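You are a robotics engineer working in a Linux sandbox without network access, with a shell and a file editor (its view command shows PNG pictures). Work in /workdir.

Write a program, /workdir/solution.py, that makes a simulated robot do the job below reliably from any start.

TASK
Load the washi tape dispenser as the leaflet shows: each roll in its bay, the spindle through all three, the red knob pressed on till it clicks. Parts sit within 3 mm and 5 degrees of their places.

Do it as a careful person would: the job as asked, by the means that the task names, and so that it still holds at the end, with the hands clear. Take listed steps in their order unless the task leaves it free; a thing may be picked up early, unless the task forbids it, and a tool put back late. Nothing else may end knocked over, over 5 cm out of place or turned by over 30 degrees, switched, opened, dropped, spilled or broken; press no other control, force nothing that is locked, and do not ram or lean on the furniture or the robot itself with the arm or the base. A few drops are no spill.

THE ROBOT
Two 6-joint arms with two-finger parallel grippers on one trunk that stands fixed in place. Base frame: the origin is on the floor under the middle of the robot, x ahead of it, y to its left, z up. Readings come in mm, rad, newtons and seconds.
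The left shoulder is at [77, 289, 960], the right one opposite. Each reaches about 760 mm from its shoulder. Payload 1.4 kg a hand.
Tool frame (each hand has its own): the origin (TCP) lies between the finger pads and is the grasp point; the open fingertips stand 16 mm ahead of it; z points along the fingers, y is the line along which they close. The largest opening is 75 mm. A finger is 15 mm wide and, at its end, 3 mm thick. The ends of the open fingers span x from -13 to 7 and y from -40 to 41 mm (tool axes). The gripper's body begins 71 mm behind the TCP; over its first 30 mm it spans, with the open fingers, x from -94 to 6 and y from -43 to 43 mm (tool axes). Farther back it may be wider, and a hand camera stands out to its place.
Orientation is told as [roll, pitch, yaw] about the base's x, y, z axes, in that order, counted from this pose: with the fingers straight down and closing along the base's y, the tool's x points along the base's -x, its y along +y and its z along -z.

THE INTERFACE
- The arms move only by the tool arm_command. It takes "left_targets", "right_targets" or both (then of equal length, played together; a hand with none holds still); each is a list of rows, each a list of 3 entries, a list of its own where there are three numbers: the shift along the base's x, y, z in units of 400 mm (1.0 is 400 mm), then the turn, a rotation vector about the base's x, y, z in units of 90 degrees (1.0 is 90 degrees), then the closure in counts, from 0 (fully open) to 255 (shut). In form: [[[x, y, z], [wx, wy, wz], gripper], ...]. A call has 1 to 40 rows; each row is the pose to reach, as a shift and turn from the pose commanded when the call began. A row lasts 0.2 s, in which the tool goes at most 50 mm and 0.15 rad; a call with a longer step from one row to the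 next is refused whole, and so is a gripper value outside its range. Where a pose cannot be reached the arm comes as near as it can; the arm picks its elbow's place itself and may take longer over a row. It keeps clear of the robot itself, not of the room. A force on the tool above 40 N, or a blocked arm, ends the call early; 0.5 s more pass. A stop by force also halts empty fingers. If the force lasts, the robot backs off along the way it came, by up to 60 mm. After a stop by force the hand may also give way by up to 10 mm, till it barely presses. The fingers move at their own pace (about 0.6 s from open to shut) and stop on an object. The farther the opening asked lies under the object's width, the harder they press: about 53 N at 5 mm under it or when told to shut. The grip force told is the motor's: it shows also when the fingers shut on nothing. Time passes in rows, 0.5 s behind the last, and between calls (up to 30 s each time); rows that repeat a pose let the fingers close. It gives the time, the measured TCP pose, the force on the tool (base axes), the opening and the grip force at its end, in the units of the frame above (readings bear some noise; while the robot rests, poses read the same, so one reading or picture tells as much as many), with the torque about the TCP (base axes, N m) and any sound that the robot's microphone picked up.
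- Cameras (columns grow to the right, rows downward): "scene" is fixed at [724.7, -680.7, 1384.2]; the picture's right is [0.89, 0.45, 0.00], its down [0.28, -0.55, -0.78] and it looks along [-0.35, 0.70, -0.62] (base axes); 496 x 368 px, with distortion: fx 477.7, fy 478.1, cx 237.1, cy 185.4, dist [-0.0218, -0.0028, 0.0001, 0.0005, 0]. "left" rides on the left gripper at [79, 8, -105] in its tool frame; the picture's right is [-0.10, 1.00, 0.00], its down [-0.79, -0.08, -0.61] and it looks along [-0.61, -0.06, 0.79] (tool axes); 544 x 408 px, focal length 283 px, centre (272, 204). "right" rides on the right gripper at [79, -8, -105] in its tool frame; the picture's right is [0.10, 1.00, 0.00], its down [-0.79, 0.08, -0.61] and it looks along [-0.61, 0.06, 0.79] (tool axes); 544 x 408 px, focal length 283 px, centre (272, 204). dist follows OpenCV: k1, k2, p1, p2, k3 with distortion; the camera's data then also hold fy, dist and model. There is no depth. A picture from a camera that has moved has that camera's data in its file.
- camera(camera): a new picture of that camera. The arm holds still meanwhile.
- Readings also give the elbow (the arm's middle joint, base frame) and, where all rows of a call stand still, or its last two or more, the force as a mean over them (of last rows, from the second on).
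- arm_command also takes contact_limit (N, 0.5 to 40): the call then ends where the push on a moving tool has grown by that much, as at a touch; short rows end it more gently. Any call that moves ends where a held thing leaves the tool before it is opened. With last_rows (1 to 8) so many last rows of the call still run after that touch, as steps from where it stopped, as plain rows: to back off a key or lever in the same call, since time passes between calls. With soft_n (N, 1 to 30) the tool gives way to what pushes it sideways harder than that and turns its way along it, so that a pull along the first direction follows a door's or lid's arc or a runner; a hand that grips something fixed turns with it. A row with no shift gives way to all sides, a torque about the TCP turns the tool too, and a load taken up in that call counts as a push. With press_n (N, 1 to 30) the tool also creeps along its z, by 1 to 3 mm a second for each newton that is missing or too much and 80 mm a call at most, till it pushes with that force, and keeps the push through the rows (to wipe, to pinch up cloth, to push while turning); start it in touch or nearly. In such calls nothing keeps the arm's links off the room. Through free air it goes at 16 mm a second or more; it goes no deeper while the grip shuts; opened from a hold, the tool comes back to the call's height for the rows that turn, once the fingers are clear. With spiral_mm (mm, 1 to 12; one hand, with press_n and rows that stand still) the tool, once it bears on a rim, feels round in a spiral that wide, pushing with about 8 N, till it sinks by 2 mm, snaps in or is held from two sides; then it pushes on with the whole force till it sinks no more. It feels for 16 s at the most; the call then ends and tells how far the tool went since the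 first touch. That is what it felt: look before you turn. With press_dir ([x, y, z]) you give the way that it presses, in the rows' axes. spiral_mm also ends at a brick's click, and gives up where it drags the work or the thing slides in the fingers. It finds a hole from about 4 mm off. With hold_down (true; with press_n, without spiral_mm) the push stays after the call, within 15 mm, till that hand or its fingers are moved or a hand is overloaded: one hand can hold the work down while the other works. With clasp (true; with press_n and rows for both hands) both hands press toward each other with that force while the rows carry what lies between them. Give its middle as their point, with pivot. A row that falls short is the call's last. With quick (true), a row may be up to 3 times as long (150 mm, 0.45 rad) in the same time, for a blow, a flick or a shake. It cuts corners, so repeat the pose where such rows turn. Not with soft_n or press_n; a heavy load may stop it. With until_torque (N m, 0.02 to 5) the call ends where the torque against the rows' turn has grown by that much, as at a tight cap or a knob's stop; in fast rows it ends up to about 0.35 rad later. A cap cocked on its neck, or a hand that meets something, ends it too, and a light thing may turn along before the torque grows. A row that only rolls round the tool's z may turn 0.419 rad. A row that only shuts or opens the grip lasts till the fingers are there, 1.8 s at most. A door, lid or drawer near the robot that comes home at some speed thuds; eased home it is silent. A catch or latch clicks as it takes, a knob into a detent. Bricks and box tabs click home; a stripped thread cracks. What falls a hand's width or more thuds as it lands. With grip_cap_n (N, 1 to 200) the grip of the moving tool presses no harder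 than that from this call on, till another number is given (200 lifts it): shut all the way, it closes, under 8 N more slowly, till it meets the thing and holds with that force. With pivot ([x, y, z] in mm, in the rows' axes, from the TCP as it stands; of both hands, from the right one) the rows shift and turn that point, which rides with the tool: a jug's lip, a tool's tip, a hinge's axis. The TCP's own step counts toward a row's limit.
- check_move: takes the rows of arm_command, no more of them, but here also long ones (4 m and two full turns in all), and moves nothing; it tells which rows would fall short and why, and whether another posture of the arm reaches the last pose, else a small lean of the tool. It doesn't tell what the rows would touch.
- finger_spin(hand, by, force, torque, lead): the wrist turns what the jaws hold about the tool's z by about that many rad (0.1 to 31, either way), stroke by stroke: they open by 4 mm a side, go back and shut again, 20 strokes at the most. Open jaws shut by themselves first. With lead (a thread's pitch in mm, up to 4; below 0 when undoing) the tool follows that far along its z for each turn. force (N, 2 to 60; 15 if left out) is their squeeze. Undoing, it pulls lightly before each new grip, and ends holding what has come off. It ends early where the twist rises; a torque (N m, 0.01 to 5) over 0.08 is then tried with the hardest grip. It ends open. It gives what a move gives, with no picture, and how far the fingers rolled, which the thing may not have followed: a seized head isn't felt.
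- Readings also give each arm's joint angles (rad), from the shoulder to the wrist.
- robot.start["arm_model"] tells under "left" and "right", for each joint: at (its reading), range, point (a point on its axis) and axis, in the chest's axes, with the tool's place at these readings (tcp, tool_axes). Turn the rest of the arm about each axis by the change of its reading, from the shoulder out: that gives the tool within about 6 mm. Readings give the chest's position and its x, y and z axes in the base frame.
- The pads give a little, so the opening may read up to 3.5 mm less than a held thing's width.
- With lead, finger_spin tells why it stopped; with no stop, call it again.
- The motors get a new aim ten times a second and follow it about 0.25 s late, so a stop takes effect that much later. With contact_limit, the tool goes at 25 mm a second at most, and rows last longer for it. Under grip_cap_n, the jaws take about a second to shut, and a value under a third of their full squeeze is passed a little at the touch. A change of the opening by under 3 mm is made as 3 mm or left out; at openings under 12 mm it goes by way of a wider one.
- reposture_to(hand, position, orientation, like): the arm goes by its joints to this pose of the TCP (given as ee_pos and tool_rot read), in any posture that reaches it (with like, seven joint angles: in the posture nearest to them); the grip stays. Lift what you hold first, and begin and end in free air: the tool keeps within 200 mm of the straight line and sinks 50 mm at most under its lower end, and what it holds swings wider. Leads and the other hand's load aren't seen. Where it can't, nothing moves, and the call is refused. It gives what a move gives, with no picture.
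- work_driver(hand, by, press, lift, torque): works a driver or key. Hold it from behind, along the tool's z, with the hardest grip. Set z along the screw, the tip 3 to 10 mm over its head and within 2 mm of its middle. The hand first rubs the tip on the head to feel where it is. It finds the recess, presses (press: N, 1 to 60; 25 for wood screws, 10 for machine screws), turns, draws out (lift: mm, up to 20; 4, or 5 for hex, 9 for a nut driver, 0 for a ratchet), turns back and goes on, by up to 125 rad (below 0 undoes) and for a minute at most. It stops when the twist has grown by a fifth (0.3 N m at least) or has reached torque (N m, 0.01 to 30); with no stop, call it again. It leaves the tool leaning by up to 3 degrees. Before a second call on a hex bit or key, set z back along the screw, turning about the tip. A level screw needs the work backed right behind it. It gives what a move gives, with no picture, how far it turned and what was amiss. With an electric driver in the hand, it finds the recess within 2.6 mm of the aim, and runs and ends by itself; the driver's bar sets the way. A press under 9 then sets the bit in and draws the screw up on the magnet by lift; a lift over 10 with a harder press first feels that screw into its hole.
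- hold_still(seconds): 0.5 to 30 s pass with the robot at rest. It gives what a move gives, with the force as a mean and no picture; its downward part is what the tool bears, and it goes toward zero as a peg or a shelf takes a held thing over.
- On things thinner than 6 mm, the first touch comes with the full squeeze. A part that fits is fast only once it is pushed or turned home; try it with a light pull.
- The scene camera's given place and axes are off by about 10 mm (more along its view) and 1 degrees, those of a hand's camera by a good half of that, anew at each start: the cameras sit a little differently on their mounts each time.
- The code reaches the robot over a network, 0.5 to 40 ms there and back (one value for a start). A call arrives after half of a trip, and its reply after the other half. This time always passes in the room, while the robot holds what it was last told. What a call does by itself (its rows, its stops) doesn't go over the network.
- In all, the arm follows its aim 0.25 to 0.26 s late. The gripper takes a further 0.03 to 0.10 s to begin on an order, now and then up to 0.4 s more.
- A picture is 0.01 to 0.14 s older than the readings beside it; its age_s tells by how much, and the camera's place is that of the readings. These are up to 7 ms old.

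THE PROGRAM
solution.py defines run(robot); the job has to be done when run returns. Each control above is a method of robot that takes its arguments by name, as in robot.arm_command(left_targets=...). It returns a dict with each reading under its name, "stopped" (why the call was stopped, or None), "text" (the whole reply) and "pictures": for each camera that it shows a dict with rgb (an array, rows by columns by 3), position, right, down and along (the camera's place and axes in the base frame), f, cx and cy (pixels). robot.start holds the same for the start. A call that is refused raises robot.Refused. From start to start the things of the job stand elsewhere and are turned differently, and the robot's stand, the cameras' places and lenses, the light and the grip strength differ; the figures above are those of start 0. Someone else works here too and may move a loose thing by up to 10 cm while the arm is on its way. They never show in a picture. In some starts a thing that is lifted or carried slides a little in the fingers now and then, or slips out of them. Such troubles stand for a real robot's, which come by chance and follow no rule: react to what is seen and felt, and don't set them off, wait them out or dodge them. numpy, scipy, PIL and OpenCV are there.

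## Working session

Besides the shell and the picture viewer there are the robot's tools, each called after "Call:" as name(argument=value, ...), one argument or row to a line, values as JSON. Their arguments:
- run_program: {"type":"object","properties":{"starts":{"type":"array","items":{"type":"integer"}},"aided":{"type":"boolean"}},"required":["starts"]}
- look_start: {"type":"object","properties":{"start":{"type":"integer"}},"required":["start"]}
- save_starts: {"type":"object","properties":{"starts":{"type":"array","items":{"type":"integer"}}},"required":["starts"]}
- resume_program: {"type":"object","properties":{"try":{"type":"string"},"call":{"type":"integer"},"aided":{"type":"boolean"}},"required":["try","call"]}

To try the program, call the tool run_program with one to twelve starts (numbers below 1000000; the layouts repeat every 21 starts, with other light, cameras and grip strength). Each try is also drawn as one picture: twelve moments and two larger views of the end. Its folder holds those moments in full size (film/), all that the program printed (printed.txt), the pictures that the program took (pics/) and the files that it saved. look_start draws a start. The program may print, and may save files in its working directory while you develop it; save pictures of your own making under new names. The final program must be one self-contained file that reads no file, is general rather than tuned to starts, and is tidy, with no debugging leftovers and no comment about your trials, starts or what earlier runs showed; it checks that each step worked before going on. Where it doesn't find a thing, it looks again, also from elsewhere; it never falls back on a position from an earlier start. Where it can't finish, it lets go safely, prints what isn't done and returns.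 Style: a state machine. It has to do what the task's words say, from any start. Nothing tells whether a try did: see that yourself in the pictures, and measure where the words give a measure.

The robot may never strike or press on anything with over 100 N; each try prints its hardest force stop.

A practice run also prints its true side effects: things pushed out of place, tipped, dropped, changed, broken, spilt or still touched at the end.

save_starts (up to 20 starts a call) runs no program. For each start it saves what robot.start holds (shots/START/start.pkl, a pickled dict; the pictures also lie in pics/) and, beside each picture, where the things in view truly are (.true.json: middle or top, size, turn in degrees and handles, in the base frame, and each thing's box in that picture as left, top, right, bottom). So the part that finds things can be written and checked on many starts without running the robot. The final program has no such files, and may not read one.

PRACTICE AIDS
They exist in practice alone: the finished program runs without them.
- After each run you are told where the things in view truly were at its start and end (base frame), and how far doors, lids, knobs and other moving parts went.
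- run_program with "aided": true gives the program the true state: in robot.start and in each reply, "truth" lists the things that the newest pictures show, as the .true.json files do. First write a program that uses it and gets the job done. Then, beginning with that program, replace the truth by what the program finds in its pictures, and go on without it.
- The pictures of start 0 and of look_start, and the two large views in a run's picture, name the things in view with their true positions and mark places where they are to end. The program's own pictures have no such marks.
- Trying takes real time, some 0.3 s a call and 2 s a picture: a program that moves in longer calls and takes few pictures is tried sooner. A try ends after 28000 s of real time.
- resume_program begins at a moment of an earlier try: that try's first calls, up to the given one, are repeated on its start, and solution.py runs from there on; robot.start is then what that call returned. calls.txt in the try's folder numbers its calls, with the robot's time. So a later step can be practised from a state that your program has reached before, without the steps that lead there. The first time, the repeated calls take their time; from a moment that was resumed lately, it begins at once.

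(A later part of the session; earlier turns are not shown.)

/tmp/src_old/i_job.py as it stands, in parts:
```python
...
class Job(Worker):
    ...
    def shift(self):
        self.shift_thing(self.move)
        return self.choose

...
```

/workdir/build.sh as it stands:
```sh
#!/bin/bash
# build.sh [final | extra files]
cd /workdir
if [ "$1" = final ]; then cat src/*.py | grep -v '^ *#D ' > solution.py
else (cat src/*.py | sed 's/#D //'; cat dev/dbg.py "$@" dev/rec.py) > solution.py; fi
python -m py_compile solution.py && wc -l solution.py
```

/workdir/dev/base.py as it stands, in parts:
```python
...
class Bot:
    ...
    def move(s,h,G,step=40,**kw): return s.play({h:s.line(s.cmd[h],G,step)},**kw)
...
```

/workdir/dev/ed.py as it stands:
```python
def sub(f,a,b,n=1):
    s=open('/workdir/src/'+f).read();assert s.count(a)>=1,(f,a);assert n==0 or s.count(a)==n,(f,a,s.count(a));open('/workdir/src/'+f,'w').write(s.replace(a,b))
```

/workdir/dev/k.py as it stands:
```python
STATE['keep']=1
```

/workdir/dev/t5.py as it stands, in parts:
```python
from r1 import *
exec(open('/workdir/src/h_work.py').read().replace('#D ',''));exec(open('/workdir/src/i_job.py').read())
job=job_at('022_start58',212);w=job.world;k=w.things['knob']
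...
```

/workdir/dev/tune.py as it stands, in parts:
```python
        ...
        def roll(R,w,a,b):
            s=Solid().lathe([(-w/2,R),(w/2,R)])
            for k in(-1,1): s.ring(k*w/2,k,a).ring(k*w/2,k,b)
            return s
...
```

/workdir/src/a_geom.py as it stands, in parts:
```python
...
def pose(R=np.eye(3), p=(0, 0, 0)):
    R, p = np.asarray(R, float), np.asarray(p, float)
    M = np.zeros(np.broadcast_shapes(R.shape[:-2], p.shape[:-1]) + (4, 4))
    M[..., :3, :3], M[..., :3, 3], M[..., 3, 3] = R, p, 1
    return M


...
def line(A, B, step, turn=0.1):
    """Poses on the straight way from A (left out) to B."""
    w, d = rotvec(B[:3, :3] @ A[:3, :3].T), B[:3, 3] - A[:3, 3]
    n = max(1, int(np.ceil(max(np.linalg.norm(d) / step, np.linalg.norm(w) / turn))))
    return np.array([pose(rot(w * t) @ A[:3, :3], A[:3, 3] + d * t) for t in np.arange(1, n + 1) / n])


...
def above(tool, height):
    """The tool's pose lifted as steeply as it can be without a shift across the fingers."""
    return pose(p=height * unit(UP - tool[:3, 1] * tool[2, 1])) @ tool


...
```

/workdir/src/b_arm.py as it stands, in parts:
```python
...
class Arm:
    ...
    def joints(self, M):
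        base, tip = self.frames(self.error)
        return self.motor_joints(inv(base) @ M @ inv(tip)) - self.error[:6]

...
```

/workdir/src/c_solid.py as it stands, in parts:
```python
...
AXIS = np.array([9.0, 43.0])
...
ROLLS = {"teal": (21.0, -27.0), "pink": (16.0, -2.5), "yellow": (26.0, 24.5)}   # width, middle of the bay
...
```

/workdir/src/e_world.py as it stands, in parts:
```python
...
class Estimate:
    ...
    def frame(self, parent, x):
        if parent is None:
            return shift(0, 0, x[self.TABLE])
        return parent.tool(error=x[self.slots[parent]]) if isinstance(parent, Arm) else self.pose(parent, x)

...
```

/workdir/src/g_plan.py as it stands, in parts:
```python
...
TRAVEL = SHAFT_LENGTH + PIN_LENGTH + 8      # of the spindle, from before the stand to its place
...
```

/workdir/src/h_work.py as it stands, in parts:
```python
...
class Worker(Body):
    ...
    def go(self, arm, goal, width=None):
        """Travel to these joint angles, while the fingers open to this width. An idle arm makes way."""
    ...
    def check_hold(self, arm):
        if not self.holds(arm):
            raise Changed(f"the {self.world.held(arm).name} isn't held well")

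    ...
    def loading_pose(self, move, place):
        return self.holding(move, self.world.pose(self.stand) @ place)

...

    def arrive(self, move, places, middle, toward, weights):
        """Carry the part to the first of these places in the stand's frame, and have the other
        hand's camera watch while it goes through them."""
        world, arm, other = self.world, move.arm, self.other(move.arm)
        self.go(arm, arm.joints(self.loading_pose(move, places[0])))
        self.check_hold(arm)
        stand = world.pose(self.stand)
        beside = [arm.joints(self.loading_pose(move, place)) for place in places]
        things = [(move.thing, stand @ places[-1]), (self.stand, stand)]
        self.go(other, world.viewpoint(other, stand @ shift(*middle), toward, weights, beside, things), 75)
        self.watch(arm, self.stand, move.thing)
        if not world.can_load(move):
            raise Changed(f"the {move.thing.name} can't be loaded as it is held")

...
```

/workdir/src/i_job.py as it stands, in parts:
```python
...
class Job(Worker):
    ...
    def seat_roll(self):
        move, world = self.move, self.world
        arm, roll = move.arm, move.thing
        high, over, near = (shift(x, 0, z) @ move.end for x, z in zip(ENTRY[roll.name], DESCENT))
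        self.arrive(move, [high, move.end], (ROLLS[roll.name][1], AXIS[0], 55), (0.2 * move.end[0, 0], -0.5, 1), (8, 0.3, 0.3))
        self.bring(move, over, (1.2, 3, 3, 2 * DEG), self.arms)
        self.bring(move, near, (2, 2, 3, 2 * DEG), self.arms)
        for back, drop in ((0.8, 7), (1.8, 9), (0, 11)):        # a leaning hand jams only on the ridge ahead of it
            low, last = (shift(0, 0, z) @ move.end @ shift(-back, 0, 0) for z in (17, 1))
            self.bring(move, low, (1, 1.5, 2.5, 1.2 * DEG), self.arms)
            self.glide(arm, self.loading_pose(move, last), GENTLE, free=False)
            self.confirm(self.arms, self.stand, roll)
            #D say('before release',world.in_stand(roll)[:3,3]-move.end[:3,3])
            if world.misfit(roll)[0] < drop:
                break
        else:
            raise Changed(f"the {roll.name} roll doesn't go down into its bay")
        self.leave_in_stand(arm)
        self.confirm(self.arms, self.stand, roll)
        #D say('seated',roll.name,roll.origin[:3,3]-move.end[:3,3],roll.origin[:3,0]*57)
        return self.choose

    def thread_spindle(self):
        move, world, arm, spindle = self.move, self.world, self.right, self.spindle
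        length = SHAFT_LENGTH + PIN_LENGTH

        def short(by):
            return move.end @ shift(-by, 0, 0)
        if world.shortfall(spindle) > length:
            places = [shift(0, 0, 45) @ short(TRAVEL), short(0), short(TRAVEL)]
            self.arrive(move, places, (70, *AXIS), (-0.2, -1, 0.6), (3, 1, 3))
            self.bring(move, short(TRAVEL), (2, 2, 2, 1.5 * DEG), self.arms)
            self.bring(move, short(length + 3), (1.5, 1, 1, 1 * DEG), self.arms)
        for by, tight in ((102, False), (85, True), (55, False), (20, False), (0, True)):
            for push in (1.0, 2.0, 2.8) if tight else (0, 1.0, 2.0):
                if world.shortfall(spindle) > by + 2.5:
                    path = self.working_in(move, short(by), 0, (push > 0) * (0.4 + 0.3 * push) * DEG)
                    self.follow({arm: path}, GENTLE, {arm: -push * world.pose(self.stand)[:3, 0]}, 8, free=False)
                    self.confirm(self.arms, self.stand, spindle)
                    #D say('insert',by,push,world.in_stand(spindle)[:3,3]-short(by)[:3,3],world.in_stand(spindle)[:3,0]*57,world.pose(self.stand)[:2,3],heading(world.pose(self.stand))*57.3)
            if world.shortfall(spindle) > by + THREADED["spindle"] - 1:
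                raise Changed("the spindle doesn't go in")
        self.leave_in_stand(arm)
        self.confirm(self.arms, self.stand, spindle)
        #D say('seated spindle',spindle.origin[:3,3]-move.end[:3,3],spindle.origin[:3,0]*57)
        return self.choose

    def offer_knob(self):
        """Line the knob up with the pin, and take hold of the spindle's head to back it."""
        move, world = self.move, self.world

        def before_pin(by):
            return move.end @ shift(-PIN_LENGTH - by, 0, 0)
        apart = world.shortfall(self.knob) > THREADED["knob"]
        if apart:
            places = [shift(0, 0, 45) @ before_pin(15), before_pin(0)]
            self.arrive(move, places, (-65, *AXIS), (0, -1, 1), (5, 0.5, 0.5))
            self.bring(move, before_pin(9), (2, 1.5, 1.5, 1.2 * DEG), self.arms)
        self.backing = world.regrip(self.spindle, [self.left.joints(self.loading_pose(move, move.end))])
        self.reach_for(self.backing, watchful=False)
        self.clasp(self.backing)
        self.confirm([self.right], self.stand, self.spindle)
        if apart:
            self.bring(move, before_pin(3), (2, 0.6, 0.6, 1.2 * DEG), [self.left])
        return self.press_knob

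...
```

```bash
cd /workdir/dev; export OMP_NUM_THREADS=1 OPENBLAS_NUM_THREADS=1; python - <<'E'
from ed import sub
sub('h_work.py','''    def arrive(self, move, places, middle, toward, weights):
        """Carry the part to the first of these places in the stand's frame, and have the other
        hand's camera watch while it goes through them."""
        world, arm, other = self.world, move.arm, self.other(move.arm)
        self.go(arm, arm.joints(self.loading_pose(move, places[0])))
        self.check_hold(arm)
        stand = world.pose(self.stand)
        beside = [arm.joints(self.loading_pose(move, place)) for place in places]
        things = [(move.thing, stand @ places[-1]), (self.stand, stand)]
''','''    def arrive(self, move, start, entry, middle, toward, weights):
        """Carry the part to `start`, in the stand's frame. The other hand's camera takes a place from which
        it sees the part at `entry`, and where it is clear of the way to the seat and up from there."""
        world, arm, other = self.world, move.arm, self.other(move.arm)
        self.go(arm, arm.joints(self.loading_pose(move, start)))
        self.check_hold(arm)
        stand = world.pose(self.stand)
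        start, entering, seated = (self.loading_pose(move, place) for place in (start, entry, move.end))
        way = [above(seated, 45), *line(entering, seated, 30), *line(entering, start, 30), entering]
        beside, things = arm.joints(np.array(way)), [(move.thing, stand @ entry), (self.stand, stand)]
''')
sub('i_job.py','self.arrive(move, [high, move.end], (ROLLS[roll.name][1], AXIS[0], 55), (0.2 * move.end[0, 0], -0.5, 1), (8, 0.3, 0.3))',
'''middle = ROLLS[roll.name][1], AXIS[0], 55
        self.arrive(move, high, move.end, middle, (0.2 * move.end[0, 0], -0.5, 1), (8, 0.3, 0.3))''')
sub('i_job.py','''            places = [shift(0, 0, 45) @ short(TRAVEL), short(0), short(TRAVEL)]
            self.arrive(move, places, (70, *AXIS), (-0.2, -1, 0.6), (3, 1, 3))''','''            self.arrive(move, shift(0, 0, 45) @ short(TRAVEL), short(TRAVEL), (70, *AXIS), (-0.2, -1, 0.6), (3, 1, 3))''')
sub('i_job.py','''            places = [shift(0, 0, 45) @ before_pin(15), before_pin(0)]
            self.arrive(move, places, (-65, *AXIS), (0, -1, 1), (5, 0.5, 0.5))''','''            self.arrive(move, shift(0, 0, 45) @ before_pin(15), before_pin(0), (-65, *AXIS), (0, -1, 1), (5, 0.5, 0.5))''')
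E
cd ..; ./build.sh dev/k.py; awk '$1>=157 && $1<=200' runs/023_start61/log.txt | grep -E "bring|insert|spindle" | cut -c1-170; awk '$1>=160 && $1<=200' runs/023_start58/log.txt | grep -E "bring|insert|spindle" | cut -c1-170
```

```text
2234 solution.py
157 == STATE fetch spindle right 1.7 load
161     pic 72 r spindle 0.67 
161     pic 72 l spindle 0.57 
164     pic 73 r spindle 0.67 
166     pic 74 r spindle 0.64 
167 clasp spindle 26.6 [ 0.2  1.   0.8 -0.  -0.1  0. ]
169     pic 75 r spindle 0.63 
169 == STATE thread_spindle
169 CHECKPOINT thread_spindle
173     pic 77 r spindle 0.51 
173     pic 77 l spindle 0.53 
178     pic 79 l spindle 0.63 
178     pic 79 r spindle 0.51 
178 bring spindle [180.5   9.   43. ] off [-0.1  0.8 -1.7] 0.2 in hand [ 2.4 -0.6  0.3 -0.  -0.1  0.8]
183     pic 81 l spindle 0.64 
183     pic 81 r spindle 0.53 
183 bring spindle [175.5   9.   43. ] off [ 0.4 -0.4 -0.1] 0.1 in hand [ 2.5 -0.6  0.1 -0.  -0.1  0.8]
186     pic 83 l spindle 0.64 
186     pic 83 r spindle 0.51 
186 insert 102 0 [-0.6 -0.8 -0.5] [-57.    0.2   0.1] [541.3  19.3] -49.984746621096235
189     pic 85 l spindle 0.63 
189     pic 85 r spindle 0.52 
189 insert 85 1.0 [13.  -3.   1.5] [-57.    1.6  -0.9] [541.2  19.3] -49.98349589792064
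192     pic 87 l spindle 0.53 
192     pic 87 r spindle 0.46 LOW
192 insert 85 2.0 [-14.1   0.4   0.2] [-57.   -1.9   1.2] [541.3  19.3] -49.98666589946776
195     pic 89 l spindle 0.54 
195     pic 89 r spindle 0.48 LOW
195 insert 55 0 [ 0.6 -0.7  1. ] [-57.   -0.    0.1] [541.2  19.3] -49.97951664827337
198     pic 91 l spindle 0.51 
198     pic 91 r spindle 0.62 
198 insert 20 0 [ 1.5 -1.2  1.2] [-57.   -0.4   0.3] [541.2  19.3] -49.985304828710916
160 clasp spindle 26.6 [ 0.1  0.3 -1.1 -0.1  0.2 -0.2]
162     pic 77 r spindle 0.58 
162 == STATE thread_spindle
162 CHECKPOINT thread_spindle
166     pic 79 r spindle 0.59 
166     pic 79 l spindle 0.64 
169     pic 81 l spindle 0.55 
169     pic 81 r spindle 0.54 
169 bring spindle [180.5   9.   43. ] off [ 0.3  0.2 -0.3] 0.6 in hand [ 1.5 -0.3 -1.9 -0.  -1.3  0.6]
175     pic 83 l spindle 0.51 
175     pic 83 r spindle 0.54 
175 bring spindle [175.5   9.   43. ] off [-1.3 -1.5 -5.4] 0.3 in hand [ 1.6 -0.3 -2.  -0.  -1.5  0.5]
180     pic 85 l spindle 0.51 
180     pic 85 r spindle 0.55 
180 bring spindle [175.5   9.   43. ] off [-0.1 -0.4 -0.7] 0.2 in hand [ 1.6 -0.3 -2.  -0.  -1.7  0.4]
183     pic 87 l spindle 0.53 
183     pic 87 r spindle 0.53 
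183 insert 102 0 [ 9.8 -1.3  0.6] [-57.    0.8  -1.6] [502.5  -2.2] -40.09157033585133
186     pic 89 l spindle 0.55 
186     pic 89 r spindle 0.54 
186 insert 102 1.0 [ 9.6 -1.2  0.9] [-57.    1.1  -1.4] [502.5  -2.2] -40.08877934980937
189     pic 91 l spindle 0.53 
189     pic 91 r spindle 0.55 
189 insert 102 2.0 [ 9.7 -0.5  0.1] [-57.    1.   -1.4] [502.5  -2.2] -40.08802204503849
192     pic 93 l spindle 0.50 
192     pic 93 r spindle 0.56 
192 insert 85 1.0 [ 2.3 -1.2  2.7] [-57.    0.5  -0.3] [498.6   1.6] -39.26394738691688
195     pic 95 l spindle 0.51 
195     pic 95 r spindle 0.54 
195 insert 55 0 [ 0.3 -0.3  1.2] [-57.    0.1  -0.5] [498.5   1.8] -39.06134817818487
198     pic 97 l spindle 0.49 LOW
198     pic 97 r spindle 0.57 
198 insert 20 0 [ 0.4 -0.8  1.2] [-57.   -0.3  -0.3] [498.6   1.9] -39.09308118754648
```

Call:
run_program(
  starts=[63,64,65,66,67,68,69,70,71,72,73,74],
)

```text
start 63: the program ran to its end; ended at 463 s after 289 calls; force stops 0; side effects: none; picture: runs/024_start63/film.png
truly, at the start (base frame, mm): dispenser stand middle [545.0, -85.0, 772.0], turned -52.0 degrees; teal washi roll middle [451.0, 3.0, 750.0], turned -26.0 degrees; pink washi roll middle [401.0, 122.0, 748.0], turned 96.0 degrees; yellow washi roll middle [342.0, -7.0, 753.0], turned 59.0 degrees; spindle middle [544.0, -234.0, 764.0], turned -43.0 degrees; red end knob middle [421.0, -163.0, 749.0], turned 37.0 degrees; spindle rest middle [549.0, -238.0, 752.0], turned -43.0 degrees; dispenser leaflet middle [652.0, 58.0, 880.0], turned -45.0 degrees
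truly, at the end (base frame, mm): dispenser stand middle [544.0, -84.0, 772.0], turned -52.0 degrees; teal washi roll middle [533.0, -57.0, 783.0], turned 38.0 degrees; pink washi roll middle [550.0, -77.0, 783.0], turned -142.0 degrees; yellow washi roll middle [566.0, -98.0, 783.0], turned 39.0 degrees; spindle middle [552.0, -81.0, 783.0], turned -142.0 degrees; red end knob middle [513.0, -31.0, 783.0], turned -142.0 degrees; spindle rest middle [549.0, -238.0, 752.0], turned -42.0 degrees

start 64: the program ran to its end; ended at 554 s after 323 calls; force stops 0; side effects: none; picture: runs/024_start64/film.png
truly, at the start (base frame, mm): dispenser stand middle [508.0, -29.0, 772.0], turned -38.0 degrees; teal washi roll middle [352.0, 34.0, 750.0], turned -59.0 degrees; pink washi roll middle [379.0, 129.0, 748.0], turned 174.0 degrees; yellow washi roll middle [381.0, -64.0, 753.0], turned -102.0 degrees; spindle middle [464.0, -190.0, 764.0], turned -52.0 degrees; red end knob middle [607.0, -107.0, 749.0], turned -175.0 degrees; spindle rest middle [468.0, -194.0, 752.0], turned -52.0 degrees; dispenser leaflet middle [637.0, 71.0, 880.0], turned -43.0 degrees
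truly, at the end (base frame, mm): dispenser stand middle [480.0, -38.0, 772.0], turned -41.0 degrees; teal washi roll middle [465.0, -13.0, 783.0], turned 49.0 degrees; pink washi roll middle [485.0, -30.0, 783.0], turned -131.0 degrees; yellow washi roll middle [504.0, -46.0, 783.0], turned 49.0 degrees; spindle middle [488.0, -33.0, 783.0], turned -131.0 degrees; red end knob middle [440.0, 8.0, 783.0], turned 49.0 degrees; spindle rest middle [468.0, -194.0, 752.0], turned -52.0 degrees
fetch: stopped in row 7 (right hand): the held thing left the tool; the commanded pose is now the measured one
fetch: the pink isn't where it was expected
seat_roll: the spindle has been moved

start 65: the program ran to its end; ended at 524 s after 312 calls; force stops 0; side effects: none; picture: runs/024_start65/film.png
truly, at the start (base frame, mm): dispenser stand middle [510.0, 124.0, 772.0], turned -51.0 degrees; teal washi roll middle [275.0, 114.0, 750.0], turned 42.0 degrees; pink washi roll middle [432.0, 57.0, 748.0], turned 37.0 degrees; yellow washi roll middle [363.0, 145.0, 753.0], turned -105.0 degrees; spindle middle [532.0, -48.0, 764.0], turned -47.0 degrees; red end knob middle [644.0, 26.0, 749.0], turned 21.0 degrees; spindle rest middle [536.0, -52.0, 752.0], turned -47.0 degrees; dispenser leaflet middle [617.0, 235.0, 880.0], turned -45.0 degrees
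truly, at the end (base frame, mm): dispenser stand middle [510.0, 124.0, 772.0], turned -51.0 degrees; teal washi roll middle [500.0, 151.0, 783.0], turned -141.0 degrees; pink washi roll middle [515.0, 132.0, 783.0], turned 39.0 degrees; yellow washi roll middle [532.0, 111.0, 783.0], turned 39.0 degrees; spindle middle [518.0, 128.0, 783.0], turned -141.0 degrees; red end knob middle [479.0, 177.0, 783.0], turned -141.0 degrees; dispenser leaflet middle [617.0, 235.0, 880.0], turned -45.0 degrees; spindle rest middle [536.0, -52.0, 752.0], turned -47.0 degrees
fetch: left hand out of reach, approached as far as the arm can: row 22 (row 22: the arm would meet the robot's body; short by 7.0 mm and 0.07 rad)
fetch: the teal isn't where it was expected

start 66: the program ran to its end; ended at 891 s after 454 calls; force stops 0; side effects: none; picture: runs/024_start66/film.png
truly, at the start (base frame, mm): dispenser stand middle [587.0, 23.0, 772.0], turned -61.0 degrees; teal washi roll middle [354.0, 124.0, 750.0], turned -56.0 degrees; pink washi roll middle [433.0, 220.0, 748.0], turned -170.0 degrees; yellow washi roll middle [374.0, 30.0, 753.0], turned -135.0 degrees; spindle middle [517.0, -74.0, 764.0], turned -56.0 degrees; red end knob middle [448.0, 3.0, 749.0], turned -129.0 degrees; dispenser leaflet middle [652.0, 200.0, 880.0], turned -45.0 degrees; spindle rest middle [521.0, -79.0, 752.0], turned -56.0 degrees
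truly, at the end (base frame, mm): dispenser stand middle [481.0, 80.0, 772.0], turned -40.0 degrees; teal washi roll middle [467.0, 104.0, 783.0], turned 50.0 degrees; pink washi roll middle [485.0, 88.0, 783.0], turned -130.0 degrees; yellow washi roll middle [505.0, 71.0, 783.0], turned 50.0 degrees; spindle middle [489.0, 85.0, 783.0], turned -130.0 degrees; red end knob middle [440.0, 126.0, 783.0], turned 50.0 degrees; spindle rest middle [519.0, -80.0, 752.0], turned -57.0 degrees; dispenser leaflet middle [652.0, 200.0, 880.0], turned -45.0 degrees
fetch: the stand isn't where it was expected
set_down: the spindle has been moved
set_down: the spindle has been moved
set_down: the spindle has been moved
set_down: the spindle has been moved
set_down: the spindle has been moved
set_down: the spindle has been moved
set_down: the spindle has been moved
set_down: the spindle has been moved
fetch: the spindle has been moved
fetch: the spindle has been moved
fetch: the spindle has been moved

start 67: the program ran to its end; ended at 473 s after 291 calls; force stops 0; side effects: none; picture: runs/024_start67/film.png
truly, at the start (base frame, mm): dispenser stand middle [557.0, -25.0, 772.0], turned -58.0 degrees; teal washi roll middle [346.0, 5.0, 750.0], turned 155.0 degrees; pink washi roll middle [302.0, 69.0, 748.0], turned 50.0 degrees; yellow washi roll middle [466.0, 107.0, 753.0], turned -58.0 degrees; spindle middle [532.0, -171.0, 764.0], turned -49.0 degrees; red end knob middle [452.0, -65.0, 749.0], turned -117.0 degrees; spindle rest middle [536.0, -176.0, 752.0], turned -49.0 degrees; dispenser leaflet middle [659.0, 119.0, 880.0], turned -45.0 degrees
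truly, at the end (base frame, mm): dispenser stand middle [520.0, -15.0, 772.0], turned -40.0 degrees; teal washi roll middle [505.0, 10.0, 783.0], turned -130.0 degrees; pink washi roll middle [525.0, -7.0, 783.0], turned -130.0 degrees; yellow washi roll middle [545.0, -23.0, 783.0], turned 50.0 degrees; spindle middle [528.0, -10.0, 783.0], turned -130.0 degrees; red end knob middle [479.0, 31.0, 783.0], turned 50.0 degrees; spindle rest middle [536.0, -175.0, 752.0], turned -48.0 degrees; dispenser leaflet middle [659.0, 119.0, 880.0], turned -45.0 degrees
seat_roll: stopped in row 4 (left hand): the held thing left the tool; the commanded pose is now the measured one

start 68: the program ran to its end; ended at 489 s after 297 calls; force stops 0; side effects: none; picture: runs/024_start68/film.png
truly, at the start (base frame, mm): dispenser stand middle [561.0, -11.0, 772.0], turned 140.0 degrees; teal washi roll middle [423.0, 81.0, 750.0], turned -91.0 degrees; pink washi roll middle [303.0, 52.0, 748.0], turned 150.0 degrees; yellow washi roll middle [378.0, 16.0, 753.0], turned 126.0 degrees; spindle middle [540.0, -171.0, 764.0], turned -59.0 degrees; red end knob middle [461.0, -99.0, 749.0], turned 152.0 degrees; spindle rest middle [543.0, -176.0, 752.0], turned -59.0 degrees; dispenser leaflet middle [652.0, 129.0, 880.0], turned -45.0 degrees
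truly, at the end (base frame, mm): dispenser stand middle [519.0, -19.0, 772.0], turned -59.0 degrees; teal washi roll middle [513.0, 9.0, 783.0], turned 31.0 degrees; pink washi roll middle [526.0, -13.0, 783.0], turned 31.0 degrees; yellow washi roll middle [539.0, -35.0, 783.0], turned 31.0 degrees; spindle middle [528.0, -17.0, 783.0], turned -150.0 degrees; red end knob middle [496.0, 38.0, 783.0], turned -150.0 degrees; spindle rest middle [542.0, -176.0, 752.0], turned -60.0 degrees; dispenser leaflet middle [652.0, 129.0, 880.0], turned -45.0 degrees

start 69: the program ran to its end; ended at 489 s after 299 calls; force stops 0; side effects: none; picture: runs/024_start69/film.png
truly, at the start (base frame, mm): dispenser stand middle [571.0, -173.0, 772.0], turned -19.0 degrees; teal washi roll middle [490.0, -43.0, 750.0], turned -15.0 degrees; pink washi roll middle [408.0, 6.0, 748.0], turned -126.0 degrees; yellow washi roll middle [388.0, -149.0, 753.0], turned 53.0 degrees; spindle middle [528.0, -306.0, 764.0], turned -40.0 degrees; red end knob middle [314.0, -76.0, 749.0], turned -144.0 degrees; spindle rest middle [533.0, -310.0, 752.0], turned -40.0 degrees; dispenser leaflet middle [652.0, -12.0, 880.0], turned -45.0 degrees
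truly, at the end (base frame, mm): dispenser stand middle [538.0, -161.0, 772.0], turned -60.0 degrees; teal washi roll middle [533.0, -134.0, 783.0], turned 30.0 degrees; pink washi roll middle [545.0, -155.0, 783.0], turned 30.0 degrees; yellow washi roll middle [558.0, -178.0, 783.0], turned -150.0 degrees; spindle middle [547.0, -159.0, 783.0], turned -150.0 degrees; red end knob middle [516.0, -104.0, 783.0], turned 30.0 degrees; spindle rest middle [532.0, -310.0, 752.0], turned -41.0 degrees

start 70: the program ran to its end; ended at 158 s after 93 calls; force stops 0; side effects: none; picture: runs/024_start70/film.png
truly, at the start (base frame, mm): dispenser stand middle [589.0, 91.0, 772.0], turned 146.0 degrees; teal washi roll middle [513.0, 188.0, 750.0], turned 46.0 degrees; pink washi roll middle [457.0, 263.0, 748.0], turned -12.0 degrees; yellow washi roll middle [388.0, 139.0, 753.0], turned -23.0 degrees; spindle middle [494.0, 43.0, 764.0], turned -40.0 degrees; red end knob middle [475.0, -19.0, 749.0], turned 15.0 degrees; spindle rest middle [499.0, 39.0, 752.0], turned -40.0 degrees; dispenser leaflet middle [667.0, 262.0, 880.0], turned -45.0 degrees; red-wheeled roller middle [701.0, -149.0, 767.0], turned 105.0 degrees
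truly, at the end (base frame, mm): dispenser stand middle [521.0, 146.0, 772.0], turned 165.0 degrees; teal washi roll middle [397.0, 200.0, 750.0], turned -150.0 degrees; pink washi roll middle [457.0, 263.0, 748.0], turned -12.0 degrees; yellow washi roll middle [388.0, 139.0, 753.0], turned -23.0 degrees; spindle middle [494.0, 43.0, 764.0], turned -40.0 degrees; red end knob middle [475.0, -19.0, 749.0], turned 15.0 degrees; dispenser leaflet middle [667.0, 262.0, 880.0], turned -45.0 degrees; spindle rest middle [499.0, 39.0, 752.0], turned -40.0 degrees; plain fluted roller middle [738.0, -96.0, 767.0], turned 87.0 degrees; roller rest middle [716.0, -119.0, 754.0], turned -45.0 degrees; red-wheeled roller middle [701.0, -149.0, 767.0], turned 105.0 degrees
w 8: the arm would meet the other arm; short by 13.0 mm and 0.052 rad)
recover: right hand out of reach, approached as far as the arm can: row 1 (row 1: the arm would meet the other arm; short by 8.0 mm and 0.017 rad)
recover: right hand out of reach, approached as far as the arm can: row 1 (row 1: the arm would meet the other arm; short by 9.0 mm and 0.035 rad)
recover: right hand out of reach, approached as far as the arm can: row 1 (row 1: the arm would meet the other arm; short by 10.0 mm and 0.035 rad)
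recover: right hand out of reach, approached as far as the arm can: row 1 (row 1: the arm would meet the other arm; short by 12.0 mm and 0.035 rad)
recover: right hand out of reach, approached as far as the arm can: row 1 (row 1: the arm would meet the other arm; short by 10.0 mm and 0.035 rad)
recover: right hand out of reach, approached as far as the arm can: row 1 (row 1: the arm would meet the other arm; short by 10.0 mm and 0.035 rad)
recover: right hand out of reach, approached as far as the arm can: row 1 (row 1: the arm would meet the other arm; short by 9.0 mm and 0.035 rad)
recover: right hand out of reach, approached as far as the arm can: row 1 (row 1: the arm would meet the other arm; short by 11.0 mm and 0.035 rad)
recover: right hand out of reach, approached as far as the arm can: row 1 (row 1: the arm would meet the other arm; short by 10.0 mm and 0.035 rad)
recover: right hand out of reach, approached as far as the arm can: row 1 (row 1: the arm would meet the other arm; short by 12.0 mm and 0.035 rad)
recover: right hand out of reach, approached as far as the arm can: row 1 (row 1: the arm would meet the other arm; short by 12.0 mm and 0.035 rad)
recover: right hand out of reach, approached as far as the arm can: row 1 (row 1: the arm would meet the other arm; short by 11.0 mm and 0.035 rad)
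recover: right hand out of reach, approached as far as the arm can: row 1 (row 1: the arm would meet the other arm; short by 11.0 mm and 0.035 rad)
recover: right hand out of reach, approached as far as the arm can: row 1 (row 1: the arm would meet the other arm; short by 11.0 mm and 0.035 rad)
release: right hand out of reach, approached as far as the arm can: row 6 (row 6: the arm would meet the other arm; short by 6.0 mm and 0.0 rad)
Not done: the teal roll isn't in its place.
Not done: the pink roll isn't in its place.
Not done: the yellow roll isn't in its place.
Not done: the spindle isn't in its place.
Not done: the knob isn't in its place.

start 71: the program ran to its end; ended at 547 s after 346 calls; force stops 0; side effects: none; picture: runs/024_start71/film.png
truly, at the start (base frame, mm): dispenser stand middle [510.0, 46.0, 772.0], turned -55.0 degrees; teal washi roll middle [434.0, 163.0, 750.0], turned 47.0 degrees; pink washi roll middle [605.0, -83.0, 748.0], turned 3.0 degrees; yellow washi roll middle [317.0, 46.0, 753.0], turned 117.0 degrees; spindle middle [501.0, -140.0, 764.0], turned -54.0 degrees; red end knob middle [394.0, 26.0, 749.0], turned -73.0 degrees; spindle rest middle [505.0, -145.0, 752.0], turned -54.0 degrees; dispenser leaflet middle [652.0, 129.0, 880.0], turned -45.0 degrees
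truly, at the end (base frame, mm): dispenser stand middle [457.0, 59.0, 772.0], turned -61.0 degrees; teal washi roll middle [452.0, 87.0, 783.0], turned 29.0 degrees; pink washi roll middle [464.0, 66.0, 783.0], turned 29.0 degrees; yellow washi roll middle [478.0, 42.0, 783.0], turned 29.0 degrees; spindle middle [466.0, 62.0, 783.0], turned -151.0 degrees; red end knob middle [436.0, 117.0, 783.0], turned 29.0 degrees; spindle rest middle [505.0, -145.0, 752.0], turned -55.0 degrees; dispenser leaflet middle [652.0, 129.0, 880.0], turned -45.0 degrees
fetch: the pink isn't where it was expected

start 72: the program ran to its end; ended at 402 s after 244 calls; force stops 0; side effects: none; picture: runs/024_start72/film.png
truly, at the start (base frame, mm): dispenser stand middle [547.0, -28.0, 772.0], turned -91.0 degrees; teal washi roll middle [436.0, -11.0, 750.0], turned 14.0 degrees; pink washi roll middle [503.0, 162.0, 748.0], turned -18.0 degrees; yellow washi roll middle [416.0, 134.0, 753.0], turned 61.0 degrees; spindle middle [487.0, -186.0, 764.0], turned -103.0 degrees; red end knob middle [504.0, 241.0, 749.0], turned -169.0 degrees; spindle rest middle [486.0, -192.0, 752.0], turned -103.0 degrees; red-wheeled roller middle [440.0, -351.0, 767.0], turned 60.0 degrees; roller rest middle [472.0, -340.0, 754.0], turned -90.0 degrees; plain fluted roller middle [504.0, -340.0, 767.0], turned 42.0 degrees; bearing block middle [417.0, -510.0, 752.0], turned -90.0 degrees; dispenser leaflet middle [708.0, -37.0, 880.0], turned -90.0 degrees
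truly, at the end (base frame, mm): dispenser stand middle [547.0, -28.0, 772.0], turned -91.0 degrees; teal washi roll middle [557.0, -1.0, 783.0], turned -1.0 degrees; pink washi roll middle [556.0, -25.0, 783.0], turned 179.0 degrees; yellow washi roll middle [556.0, -53.0, 783.0], turned -1.0 degrees; spindle middle [556.0, -30.0, 783.0], turned 179.0 degrees; red end knob middle [557.0, 33.0, 783.0], turned 179.0 degrees; red-wheeled roller middle [440.0, -351.0, 767.0], turned 60.0 degrees; roller rest middle [472.0, -340.0, 754.0], turned -90.0 degrees; plain fluted roller middle [504.0, -340.0, 767.0], turned 42.0 degrees; spindle rest middle [485.0, -192.0, 752.0], turned -102.0 degrees; bearing block middle [417.0, -510.0, 752.0], turned -90.0 degrees; bearing block middle [417.0, -570.0, 752.0], turned -90.0 degrees
seat_roll: stopped in row 5 (left hand): the held thing left the tool; the commanded pose is now the measured one

start 73: the program ran to its end; ended at 571 s after 348 calls; force stops 0; side effects: none; picture: runs/024_start73/film.png
truly, at the start (base frame, mm): dispenser stand middle [580.0, -94.0, 772.0], turned -3.0 degrees; teal washi roll middle [541.0, 181.0, 750.0], turned 115.0 degrees; pink washi roll middle [450.0, 139.0, 748.0], turned 71.0 degrees; yellow washi roll middle [602.0, 85.0, 753.0], turned 165.0 degrees; spindle middle [459.0, 24.0, 764.0], turned -110.0 degrees; red end knob middle [534.0, 248.0, 749.0], turned 24.0 degrees; red-wheeled roller middle [490.0, -301.0, 767.0], turned 60.0 degrees; roller rest middle [522.0, -290.0, 754.0], turned -90.0 degrees; plain fluted roller middle [554.0, -290.0, 767.0], turned 42.0 degrees; spindle rest middle [457.0, 18.0, 752.0], turned -110.0 degrees; bearing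 block middle [467.0, -460.0, 752.0], turned -90.0 degrees; bearing block middle [467.0, -520.0, 752.0], turned -90.0 degrees
truly, at the end (base frame, mm): dispenser stand middle [601.0, -16.0, 772.0], turned -80.0 degrees; teal washi roll middle [605.0, 13.0, 783.0], turned 10.0 degrees; pink washi roll middle [610.0, -11.0, 783.0], turned -170.0 degrees; yellow washi roll middle [614.0, -39.0, 783.0], turned 10.0 degrees; spindle middle [611.0, -17.0, 783.0], turned -170.0 degrees; red end knob middle [599.0, 46.0, 783.0], turned 10.0 degrees; red-wheeled roller middle [490.0, -301.0, 767.0], turned 60.0 degrees; bearing block middle [467.0, -460.0, 752.0], turned -90.0 degrees; roller rest middle [522.0, -290.0, 754.0], turned -90.0 degrees; plain fluted roller middle [554.0, -290.0, 767.0], turned 42.0 degrees; bearing block middle [467.0, -520.0, 752.0], turned -90.0 degrees; spindle rest middle [459.0, 18.0, 752.0], turned -108.0 degrees
fetch: stopped in row 6 (right hand): the held thing left the tool; the commanded pose is now the measured one
fetch: stopped in row 7 (right hand): the held thing left the tool; the commanded pose is now the measured one

start 74: the program ran to its end; ended at 499 s after 312 calls; force stops 0; side effects: none; picture: runs/024_start74/film.png
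truly, at the start (base frame, mm): dispenser stand middle [579.0, -40.0, 772.0], turned -34.0 degrees; teal washi roll middle [360.0, 65.0, 750.0], turned 101.0 degrees; pink washi roll middle [454.0, 144.0, 748.0], turned 141.0 degrees; yellow washi roll middle [485.0, 73.0, 753.0], turned 117.0 degrees; spindle middle [477.0, -96.0, 764.0], turned -32.0 degrees; red end knob middle [326.0, 126.0, 749.0], turned -33.0 degrees; spindle rest middle [482.0, -99.0, 752.0], turned -32.0 degrees; dispenser leaflet middle [637.0, 147.0, 880.0], turned -45.0 degrees; red-wheeled roller middle [701.0, -291.0, 767.0], turned 105.0 degrees; roller rest middle [716.0, -260.0, 754.0], turned -45.0 degrees; plain fluted roller middle [738.0, -238.0, 767.0], turned 87.0 degrees
truly, at the end (base frame, mm): dispenser stand middle [518.0, -15.0, 772.0], turned -40.0 degrees; teal washi roll middle [503.0, 10.0, 783.0], turned -130.0 degrees; pink washi roll middle [523.0, -7.0, 783.0], turned -130.0 degrees; yellow washi roll middle [542.0, -23.0, 783.0], turned 50.0 degrees; spindle middle [526.0, -10.0, 783.0], turned -130.0 degrees; red end knob middle [478.0, 31.0, 783.0], turned 50.0 degrees; spindle rest middle [481.0, -100.0, 752.0], turned -33.0 degrees; dispenser leaflet middle [637.0, 147.0, 880.0], turned -45.0 degrees
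```

```bash
cd /workdir && grep -vE "CHECKPOINT|pic |judge|glide" runs/024_start70/log.txt | cut -c1-220 | head -42; ls runs/024_start70/film
```

```text
  0 == STATE survey
  9     loosen stand left [ 1.7 13.5 -0.4  1.8  0.2 -2.8]
  9     loosen stand left [-17.1   9.   -2.5   0.4  -3.1   1.5]
  9     loosen stand left [-17.1   9.   -2.5   0.4  -3.1   1.5]
  9     loosen stand left [-17.1   9.   -2.5   0.4  -3.1   1.5]
  9     loosen stand left [-17.1   9.   -2.5   0.4  -3.1   1.5]
  9     loosen stand left [ -8.6 -15.9 -38.8  -0.   -3.9   5.6]
  9     loosen stand left [ -8.6 -15.9 -38.8  -0.   -3.9   5.6]
  9     loosen stand left [ -8.6 -15.9 -38.8  -0.   -3.9   5.6]
  9     loosen stand right [-16.1 -10.3 -19.7   0.8  -3.4  -1.8]
  9     loosen stand right [-16.1 -10.3 -19.7   0.8  -3.4  -1.8]
  9     loosen stand right [-16.1 -10.3 -19.7   0.8  -3.4  -1.8]
  9     loosen stand right [-16.1 -10.3 -19.7   0.8  -3.4  -1.8]
  9 find stand 0.67 [577.  83. 740.] [-0.8  0.5  0. ]; 0.35 [567.  69. 740.] [ 0.8 -0.6  0. ]; 0.57 [572. 111. 740.] [-0.8  0.6  0. ]; 0.15 [822. 533. 740.] [ 0.1 -1.   0. ]; 0.58 [553.  66. 740.] [-0.7  0.7  0. ];
  9 find teal 0.60 [514. 189. 750.] [ 0. -0. -1.];
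  9 find pink 0.57 [457. 265. 746.] [ 0. -0. -1.];
  9 find yellow 0.57 [391. 141. 751.] [ 0. -0. -1.];
  9 find spindle 0.66 [543.   8. 761.] [-0.8  0.6  0. ]; 0.58 [549.   9. 751.] [-0.7  0.7 -0.1]; 0.54 [540.  12. 751.] [-0.8  0.7 -0.1]; 0.63 [529.  16. 761.] [-0.8  0.6  0. ]; 0.41 [478.  61. 751.] [ 0.8 -0.6 -0.1];
  9 find knob 0.69 [475. -20. 746.] [ 0.  0. -1.]; 0.52 [471. -22. 751.] [ 0.9 -0.5  0. ]; 0.53 [475. -20. 746.] [0. 0. 1.];
  9 == STATE choose
  9 world sta(593,91,736|146) tea(515,189,746|70) pin(459,265,744|163) yel(389,140,749|115) spi(540,6,760|139) kno(476,-20,745|-84) table 736.5
  9 goal [540. 140.] -60 ['teal'] now -3.3 then -0.2
  9 == STATE fetch teal left 1.7 [400. 200.]
  9 go right 1 2.0
 10 go left 1 2.0
 26 clasp teal 46.5 [ 1.8 -0.7  1.4  0.5  0.3 -0.1]
 28 == STATE set_down
 28 go left 1 2.0
 31     loosen teal left [ 0.4  0.4  2.3 -0.1  0.2 -0. ]
 38 == STATE choose
 38 world sta(593,91,738|146) tea(399,198,747|103) pin(459,264,746|-16) yel(390,139,751|159) spi(541,6,762|139) kno(477,-21,747|-110) table 738.5
 38 goal [540. 180.] -50 [] now -2.1 then -0.3
 38 == STATE fetch stand right 1.4 [520. 140.]
 38 go left 1 2.0
 39 go right 1 1.4
 47 clasp stand 11.9 [ 0.7 -0.3  0.1  0.   0.1  0. ]
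 50 == STATE set_down
 50 go right 1 1.6
 55 TROUBLE something is in the way
 55 == STATE recover
 57 == STATE search
 59 go left 1 1.7
00_0s.png
01_34s.png
02_46s.png
03_51s.png
04_66s.png
05_87s.png
06_99s.png
07_113s.png
08_126s.png
09_133s.png
10_149s.png
11_158s.png
```

```bash
cd /workdir && grep -E "world|TROUBLE|find spindle|STATE fetch" runs/024_start66/log.txt | cut -c1-230 | head -40; echo; grep -E "world|TROUBLE|find spindle|find pink|STATE fetch" runs/024_start64/log.txt | cut -c1-230 | head -20;  grep -E "world|TROUBLE|go " runs/024_start65/log.txt | cut -c1-230 | head -12
```

```text
  9 find spindle 0.60 [ 554. -123.  758.] [-0.6  0.8  0. ]; 0.52 [ 556. -122.  748.] [-0.5  0.8 -0.1]; 0.59 [ 546. -114.  758.] [-0.6  0.8  0. ]; 0.50 [ 547. -111.  748.] [-0.5  0.9 -0.1]; 0.54 [ 539. -104.  758.] [-0.6  0.8  0. ]
  9 world sta(589,21,733|-61) tea(353,123,744|98) pin(434,220,741|-177) yel(374,28,746|110) spi(550,-124,757|124) kno(449,1,742|-18) table 733.9
  9 == STATE fetch stand left 1.7 [520.  40.]
 13 TROUBLE the stand isn't where it was expected
 19 world sta(532,77,734|-64) tea(353,124,744|93) pin(435,221,742|-168) yel(376,29,747|81) spi(551,-121,758|124) kno(450,2,743|-58) table 734.4
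 19 == STATE fetch stand left 1.7 [480.  80.]
 23 find spindle
 34 find spindle 0.33 [606. 167. 760.] [0.9 0.4 0. ]; 0.42 [627. 176. 750.] [-1.   0.  -0.1]; 0.45 [608. 168. 760.] [-1.  0.  0.];
 34 TROUBLE the spindle has been moved
 40 find spindle 0.42 [ 553. -123.  760.] [-0.6  0.8  0. ]; 0.34 [ 563. -123.  750.] [-0.5  0.9 -0.1];
 49 find spindle 0.46 [ 553. -123.  760.] [-0.6  0.8  0. ]; 0.37 [ 563. -123.  750.] [-0.5  0.9 -0.1];
 49 world sta(489,183,805|-40) tea(354,124,746|88) pin(434,220,744|167) yel(376,29,749|60) spi(553,-122,760|124) kno(450,3,745|-63) table 736.1
 53 find spindle 0.46 [610. 169. 760.] [-1. -0.  0.];
 53 TROUBLE the spindle has been moved
 59 find spindle 0.41 [ 554. -123.  760.] [-0.6  0.8  0. ];
 68 find spindle 0.45 [ 553. -123.  760.] [-0.6  0.8  0. ];
 68 world sta(494,183,805|-39) tea(354,124,746|90) pin(434,220,743|163) yel(376,29,748|43) spi(553,-121,759|124) kno(450,3,744|-67) table 735.9
 72 find spindle 0.33 [605. 167. 760.] [0.9 0.4 0. ]; 0.42 [624. 176. 750.] [-1.   0.  -0.1]; 0.45 [607. 167. 760.] [-1.  -0.2  0. ];
 72 TROUBLE the spindle has been moved
 78 find spindle 0.41 [ 555. -123.  760.] [-0.6  0.8  0. ];
 87 find spindle 0.45 [ 553. -123.  760.] [-0.6  0.8  0. ];
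 87 world sta(495,182,805|-39) tea(354,124,746|92) pin(434,220,743|158) yel(376,29,748|27) spi(553,-122,759|124) kno(450,3,744|-65) table 735.8
 91 find spindle 0.44 [625. 176. 750.] [-1.   0.  -0.1]; 0.46 [608. 168. 760.] [-1. -0.  0.];
 91 TROUBLE the spindle has been moved
 97 find spindle 0.43 [ 555. -123.  760.] [-0.6  0.8  0. ];
106 find spindle 0.46 [ 554. -123.  760.] [-0.6  0.8  0. ];
106 world sta(494,182,808|-39) tea(354,124,746|91) pin(434,220,743|156) yel(376,29,748|29) spi(553,-122,759|124) kno(450,3,744|-66) table 735.7
110 find spindle 0.49 [608. 167. 760.] [-1.  0.  0.];
110 TROUBLE the spindle has been moved
116 find spindle 0.41 [ 554. -123.  760.] [-0.6  0.8  0. ];
125 find spindle 0.45 [ 555. -123.  760.] [-0.6  0.8  0. ];
125 world sta(493,183,805|-40) tea(354,124,746|94) pin(434,220,743|155) yel(376,29,748|34) spi(553,-121,759|124) kno(451,3,744|-66) table 735.6
129 find spindle 0.48 [612. 170. 760.] [-1. -0.  0.]; 0.40 [627. 177. 750.] [-1.   0.  -0.1];
129 TROUBLE the spindle has been moved
135 find spindle 0.42 [ 554. -123.  760.] [-0.6  0.8  0. ];
144 find spindle 0.45 [ 553. -123.  760.] [-0.6  0.8  0. ];
144 world sta(494,183,807|-39) tea(354,124,746|94) pin(434,220,743|153) yel(376,29,748|25) spi(553,-122,759|124) kno(451,3,744|-67) table 735.6
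148 find spindle 0.48 [610. 168. 760.] [-1.  0.  0.]; 0.38 [626. 176. 750.] [-1.  -0.2 -0.1];
148 TROUBLE the spindle has been moved
154 find spindle 0.41 [ 554. -123.  760.] [-0.6  0.8  0. ];

  9 find pink 0.60 [380. 127. 745.] [ 0. -0. -1.];
  9 find spindle 0.62 [ 498. -244.  750.] [-0.6  0.8 -0.1]; 0.67 [ 490. -232.  760.] [-0.6  0.8  0. ]; 0.51 [ 435. -163.  760.] [ 0.6 -0.8  0. ]; 0.44 [ 441. -171.  750.] [ 0.6 -0.8 -0.1];
  9 world sta(508,-33,736|-38) tea(349,31,746|112) pin(377,127,744|165) yel(379,-68,749|-170) spi(494,-235,760|128) kno(605,-110,745|-178) table 736.4
  9 == STATE fetch stand right 1.7 [500. -60.]
 22 TROUBLE stopped in row 7 (right hand): the held thing left the tool; the commanded pose is now the measured one
 28 world sta(503,-19,737|-34) tea(351,31,748|160) pin(379,126,745|142) yel(380,-68,750|-120) spi(497,-237,761|127) kno(605,-112,746|-120) table 737.9
 28 == STATE fetch stand left 1.7 [480. -40.]
 53 world sta(480,-43,738|-40) tea(351,30,749|133) pin(379,126,746|127) yel(380,-67,751|120) spi(498,-239,762|127) kno(606,-112,747|-92) table 738.8
 53 == STATE fetch teal left 1.9 load
 87 world sta(481,-43,738|-39) tea(466,-18,781|-39) pin(378,125,747|137) yel(380,-68,752|126) spi(497,-239,763|128) kno(606,-112,748|-77) table 739.3
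 87 == STATE fetch pink left 1.4 load
 91 TROUBLE the pink isn't where it was expected
 98 find pink 0.65 [379.  26. 747.] [ 0.  0. -1.];
 98 world sta(481,-43,738|-39) tea(466,-18,781|-39) pin(379,27,747|130) yel(380,-68,751|125) spi(498,-239,763|128) kno(606,-112,747|-88) table 739.1
 98 == STATE fetch pink left 1.5 load
134 world sta(481,-43,738|-39) tea(466,-18,781|-39) pin(486,-34,781|-39) yel(380,-68,751|122) spi(498,-239,763|128) kno(606,-113,747|-38) table 739.1
134 == STATE fetch yellow left 1.3 load
153 find spindle 0.50 [ 842. -437.  763.] [-0.9  0.5  0. ]; 0.48 [ 846. -427.  763.] [-0.9  0.4  0. ];
153 TROUBLE the spindle has been moved
158 find spindle 0.55 [ 498. -240.  763.] [-0.6  0.8  0. ]; 0.35 [ 506. -243.  753.] [-0.6  0.8 -0.1];
  9 world sta(510,127,735|-50) tea(271,116,745|-18) pin(432,59,743|143) yel(361,148,748|161) spi(571,-88,759|132) kno(643,27,744|-178) table 735.1
  9 go right 1 2.0
 10 go left 1 2.0
 12 TROUBLE left hand out of reach, approached as far as the arm can: row 22 (row 22: the arm would meet the robot's body; short by 7.0 mm and 0.07 rad)
 15 go left 1 2.0
 17 go right 1 2.0
 19 world sta(512,127,737|-50) tea(273,117,747|-26) pin(433,60,745|152) yel(362,148,750|147) spi(573,-87,761|132) kno(645,28,746|-173) table 737.5
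 19 go right 1 2.0
 20 go left 1 2.0
 28 TROUBLE the teal isn't where it was expected
 31 go left 1 2.0
 33 go right 1 2.0
```

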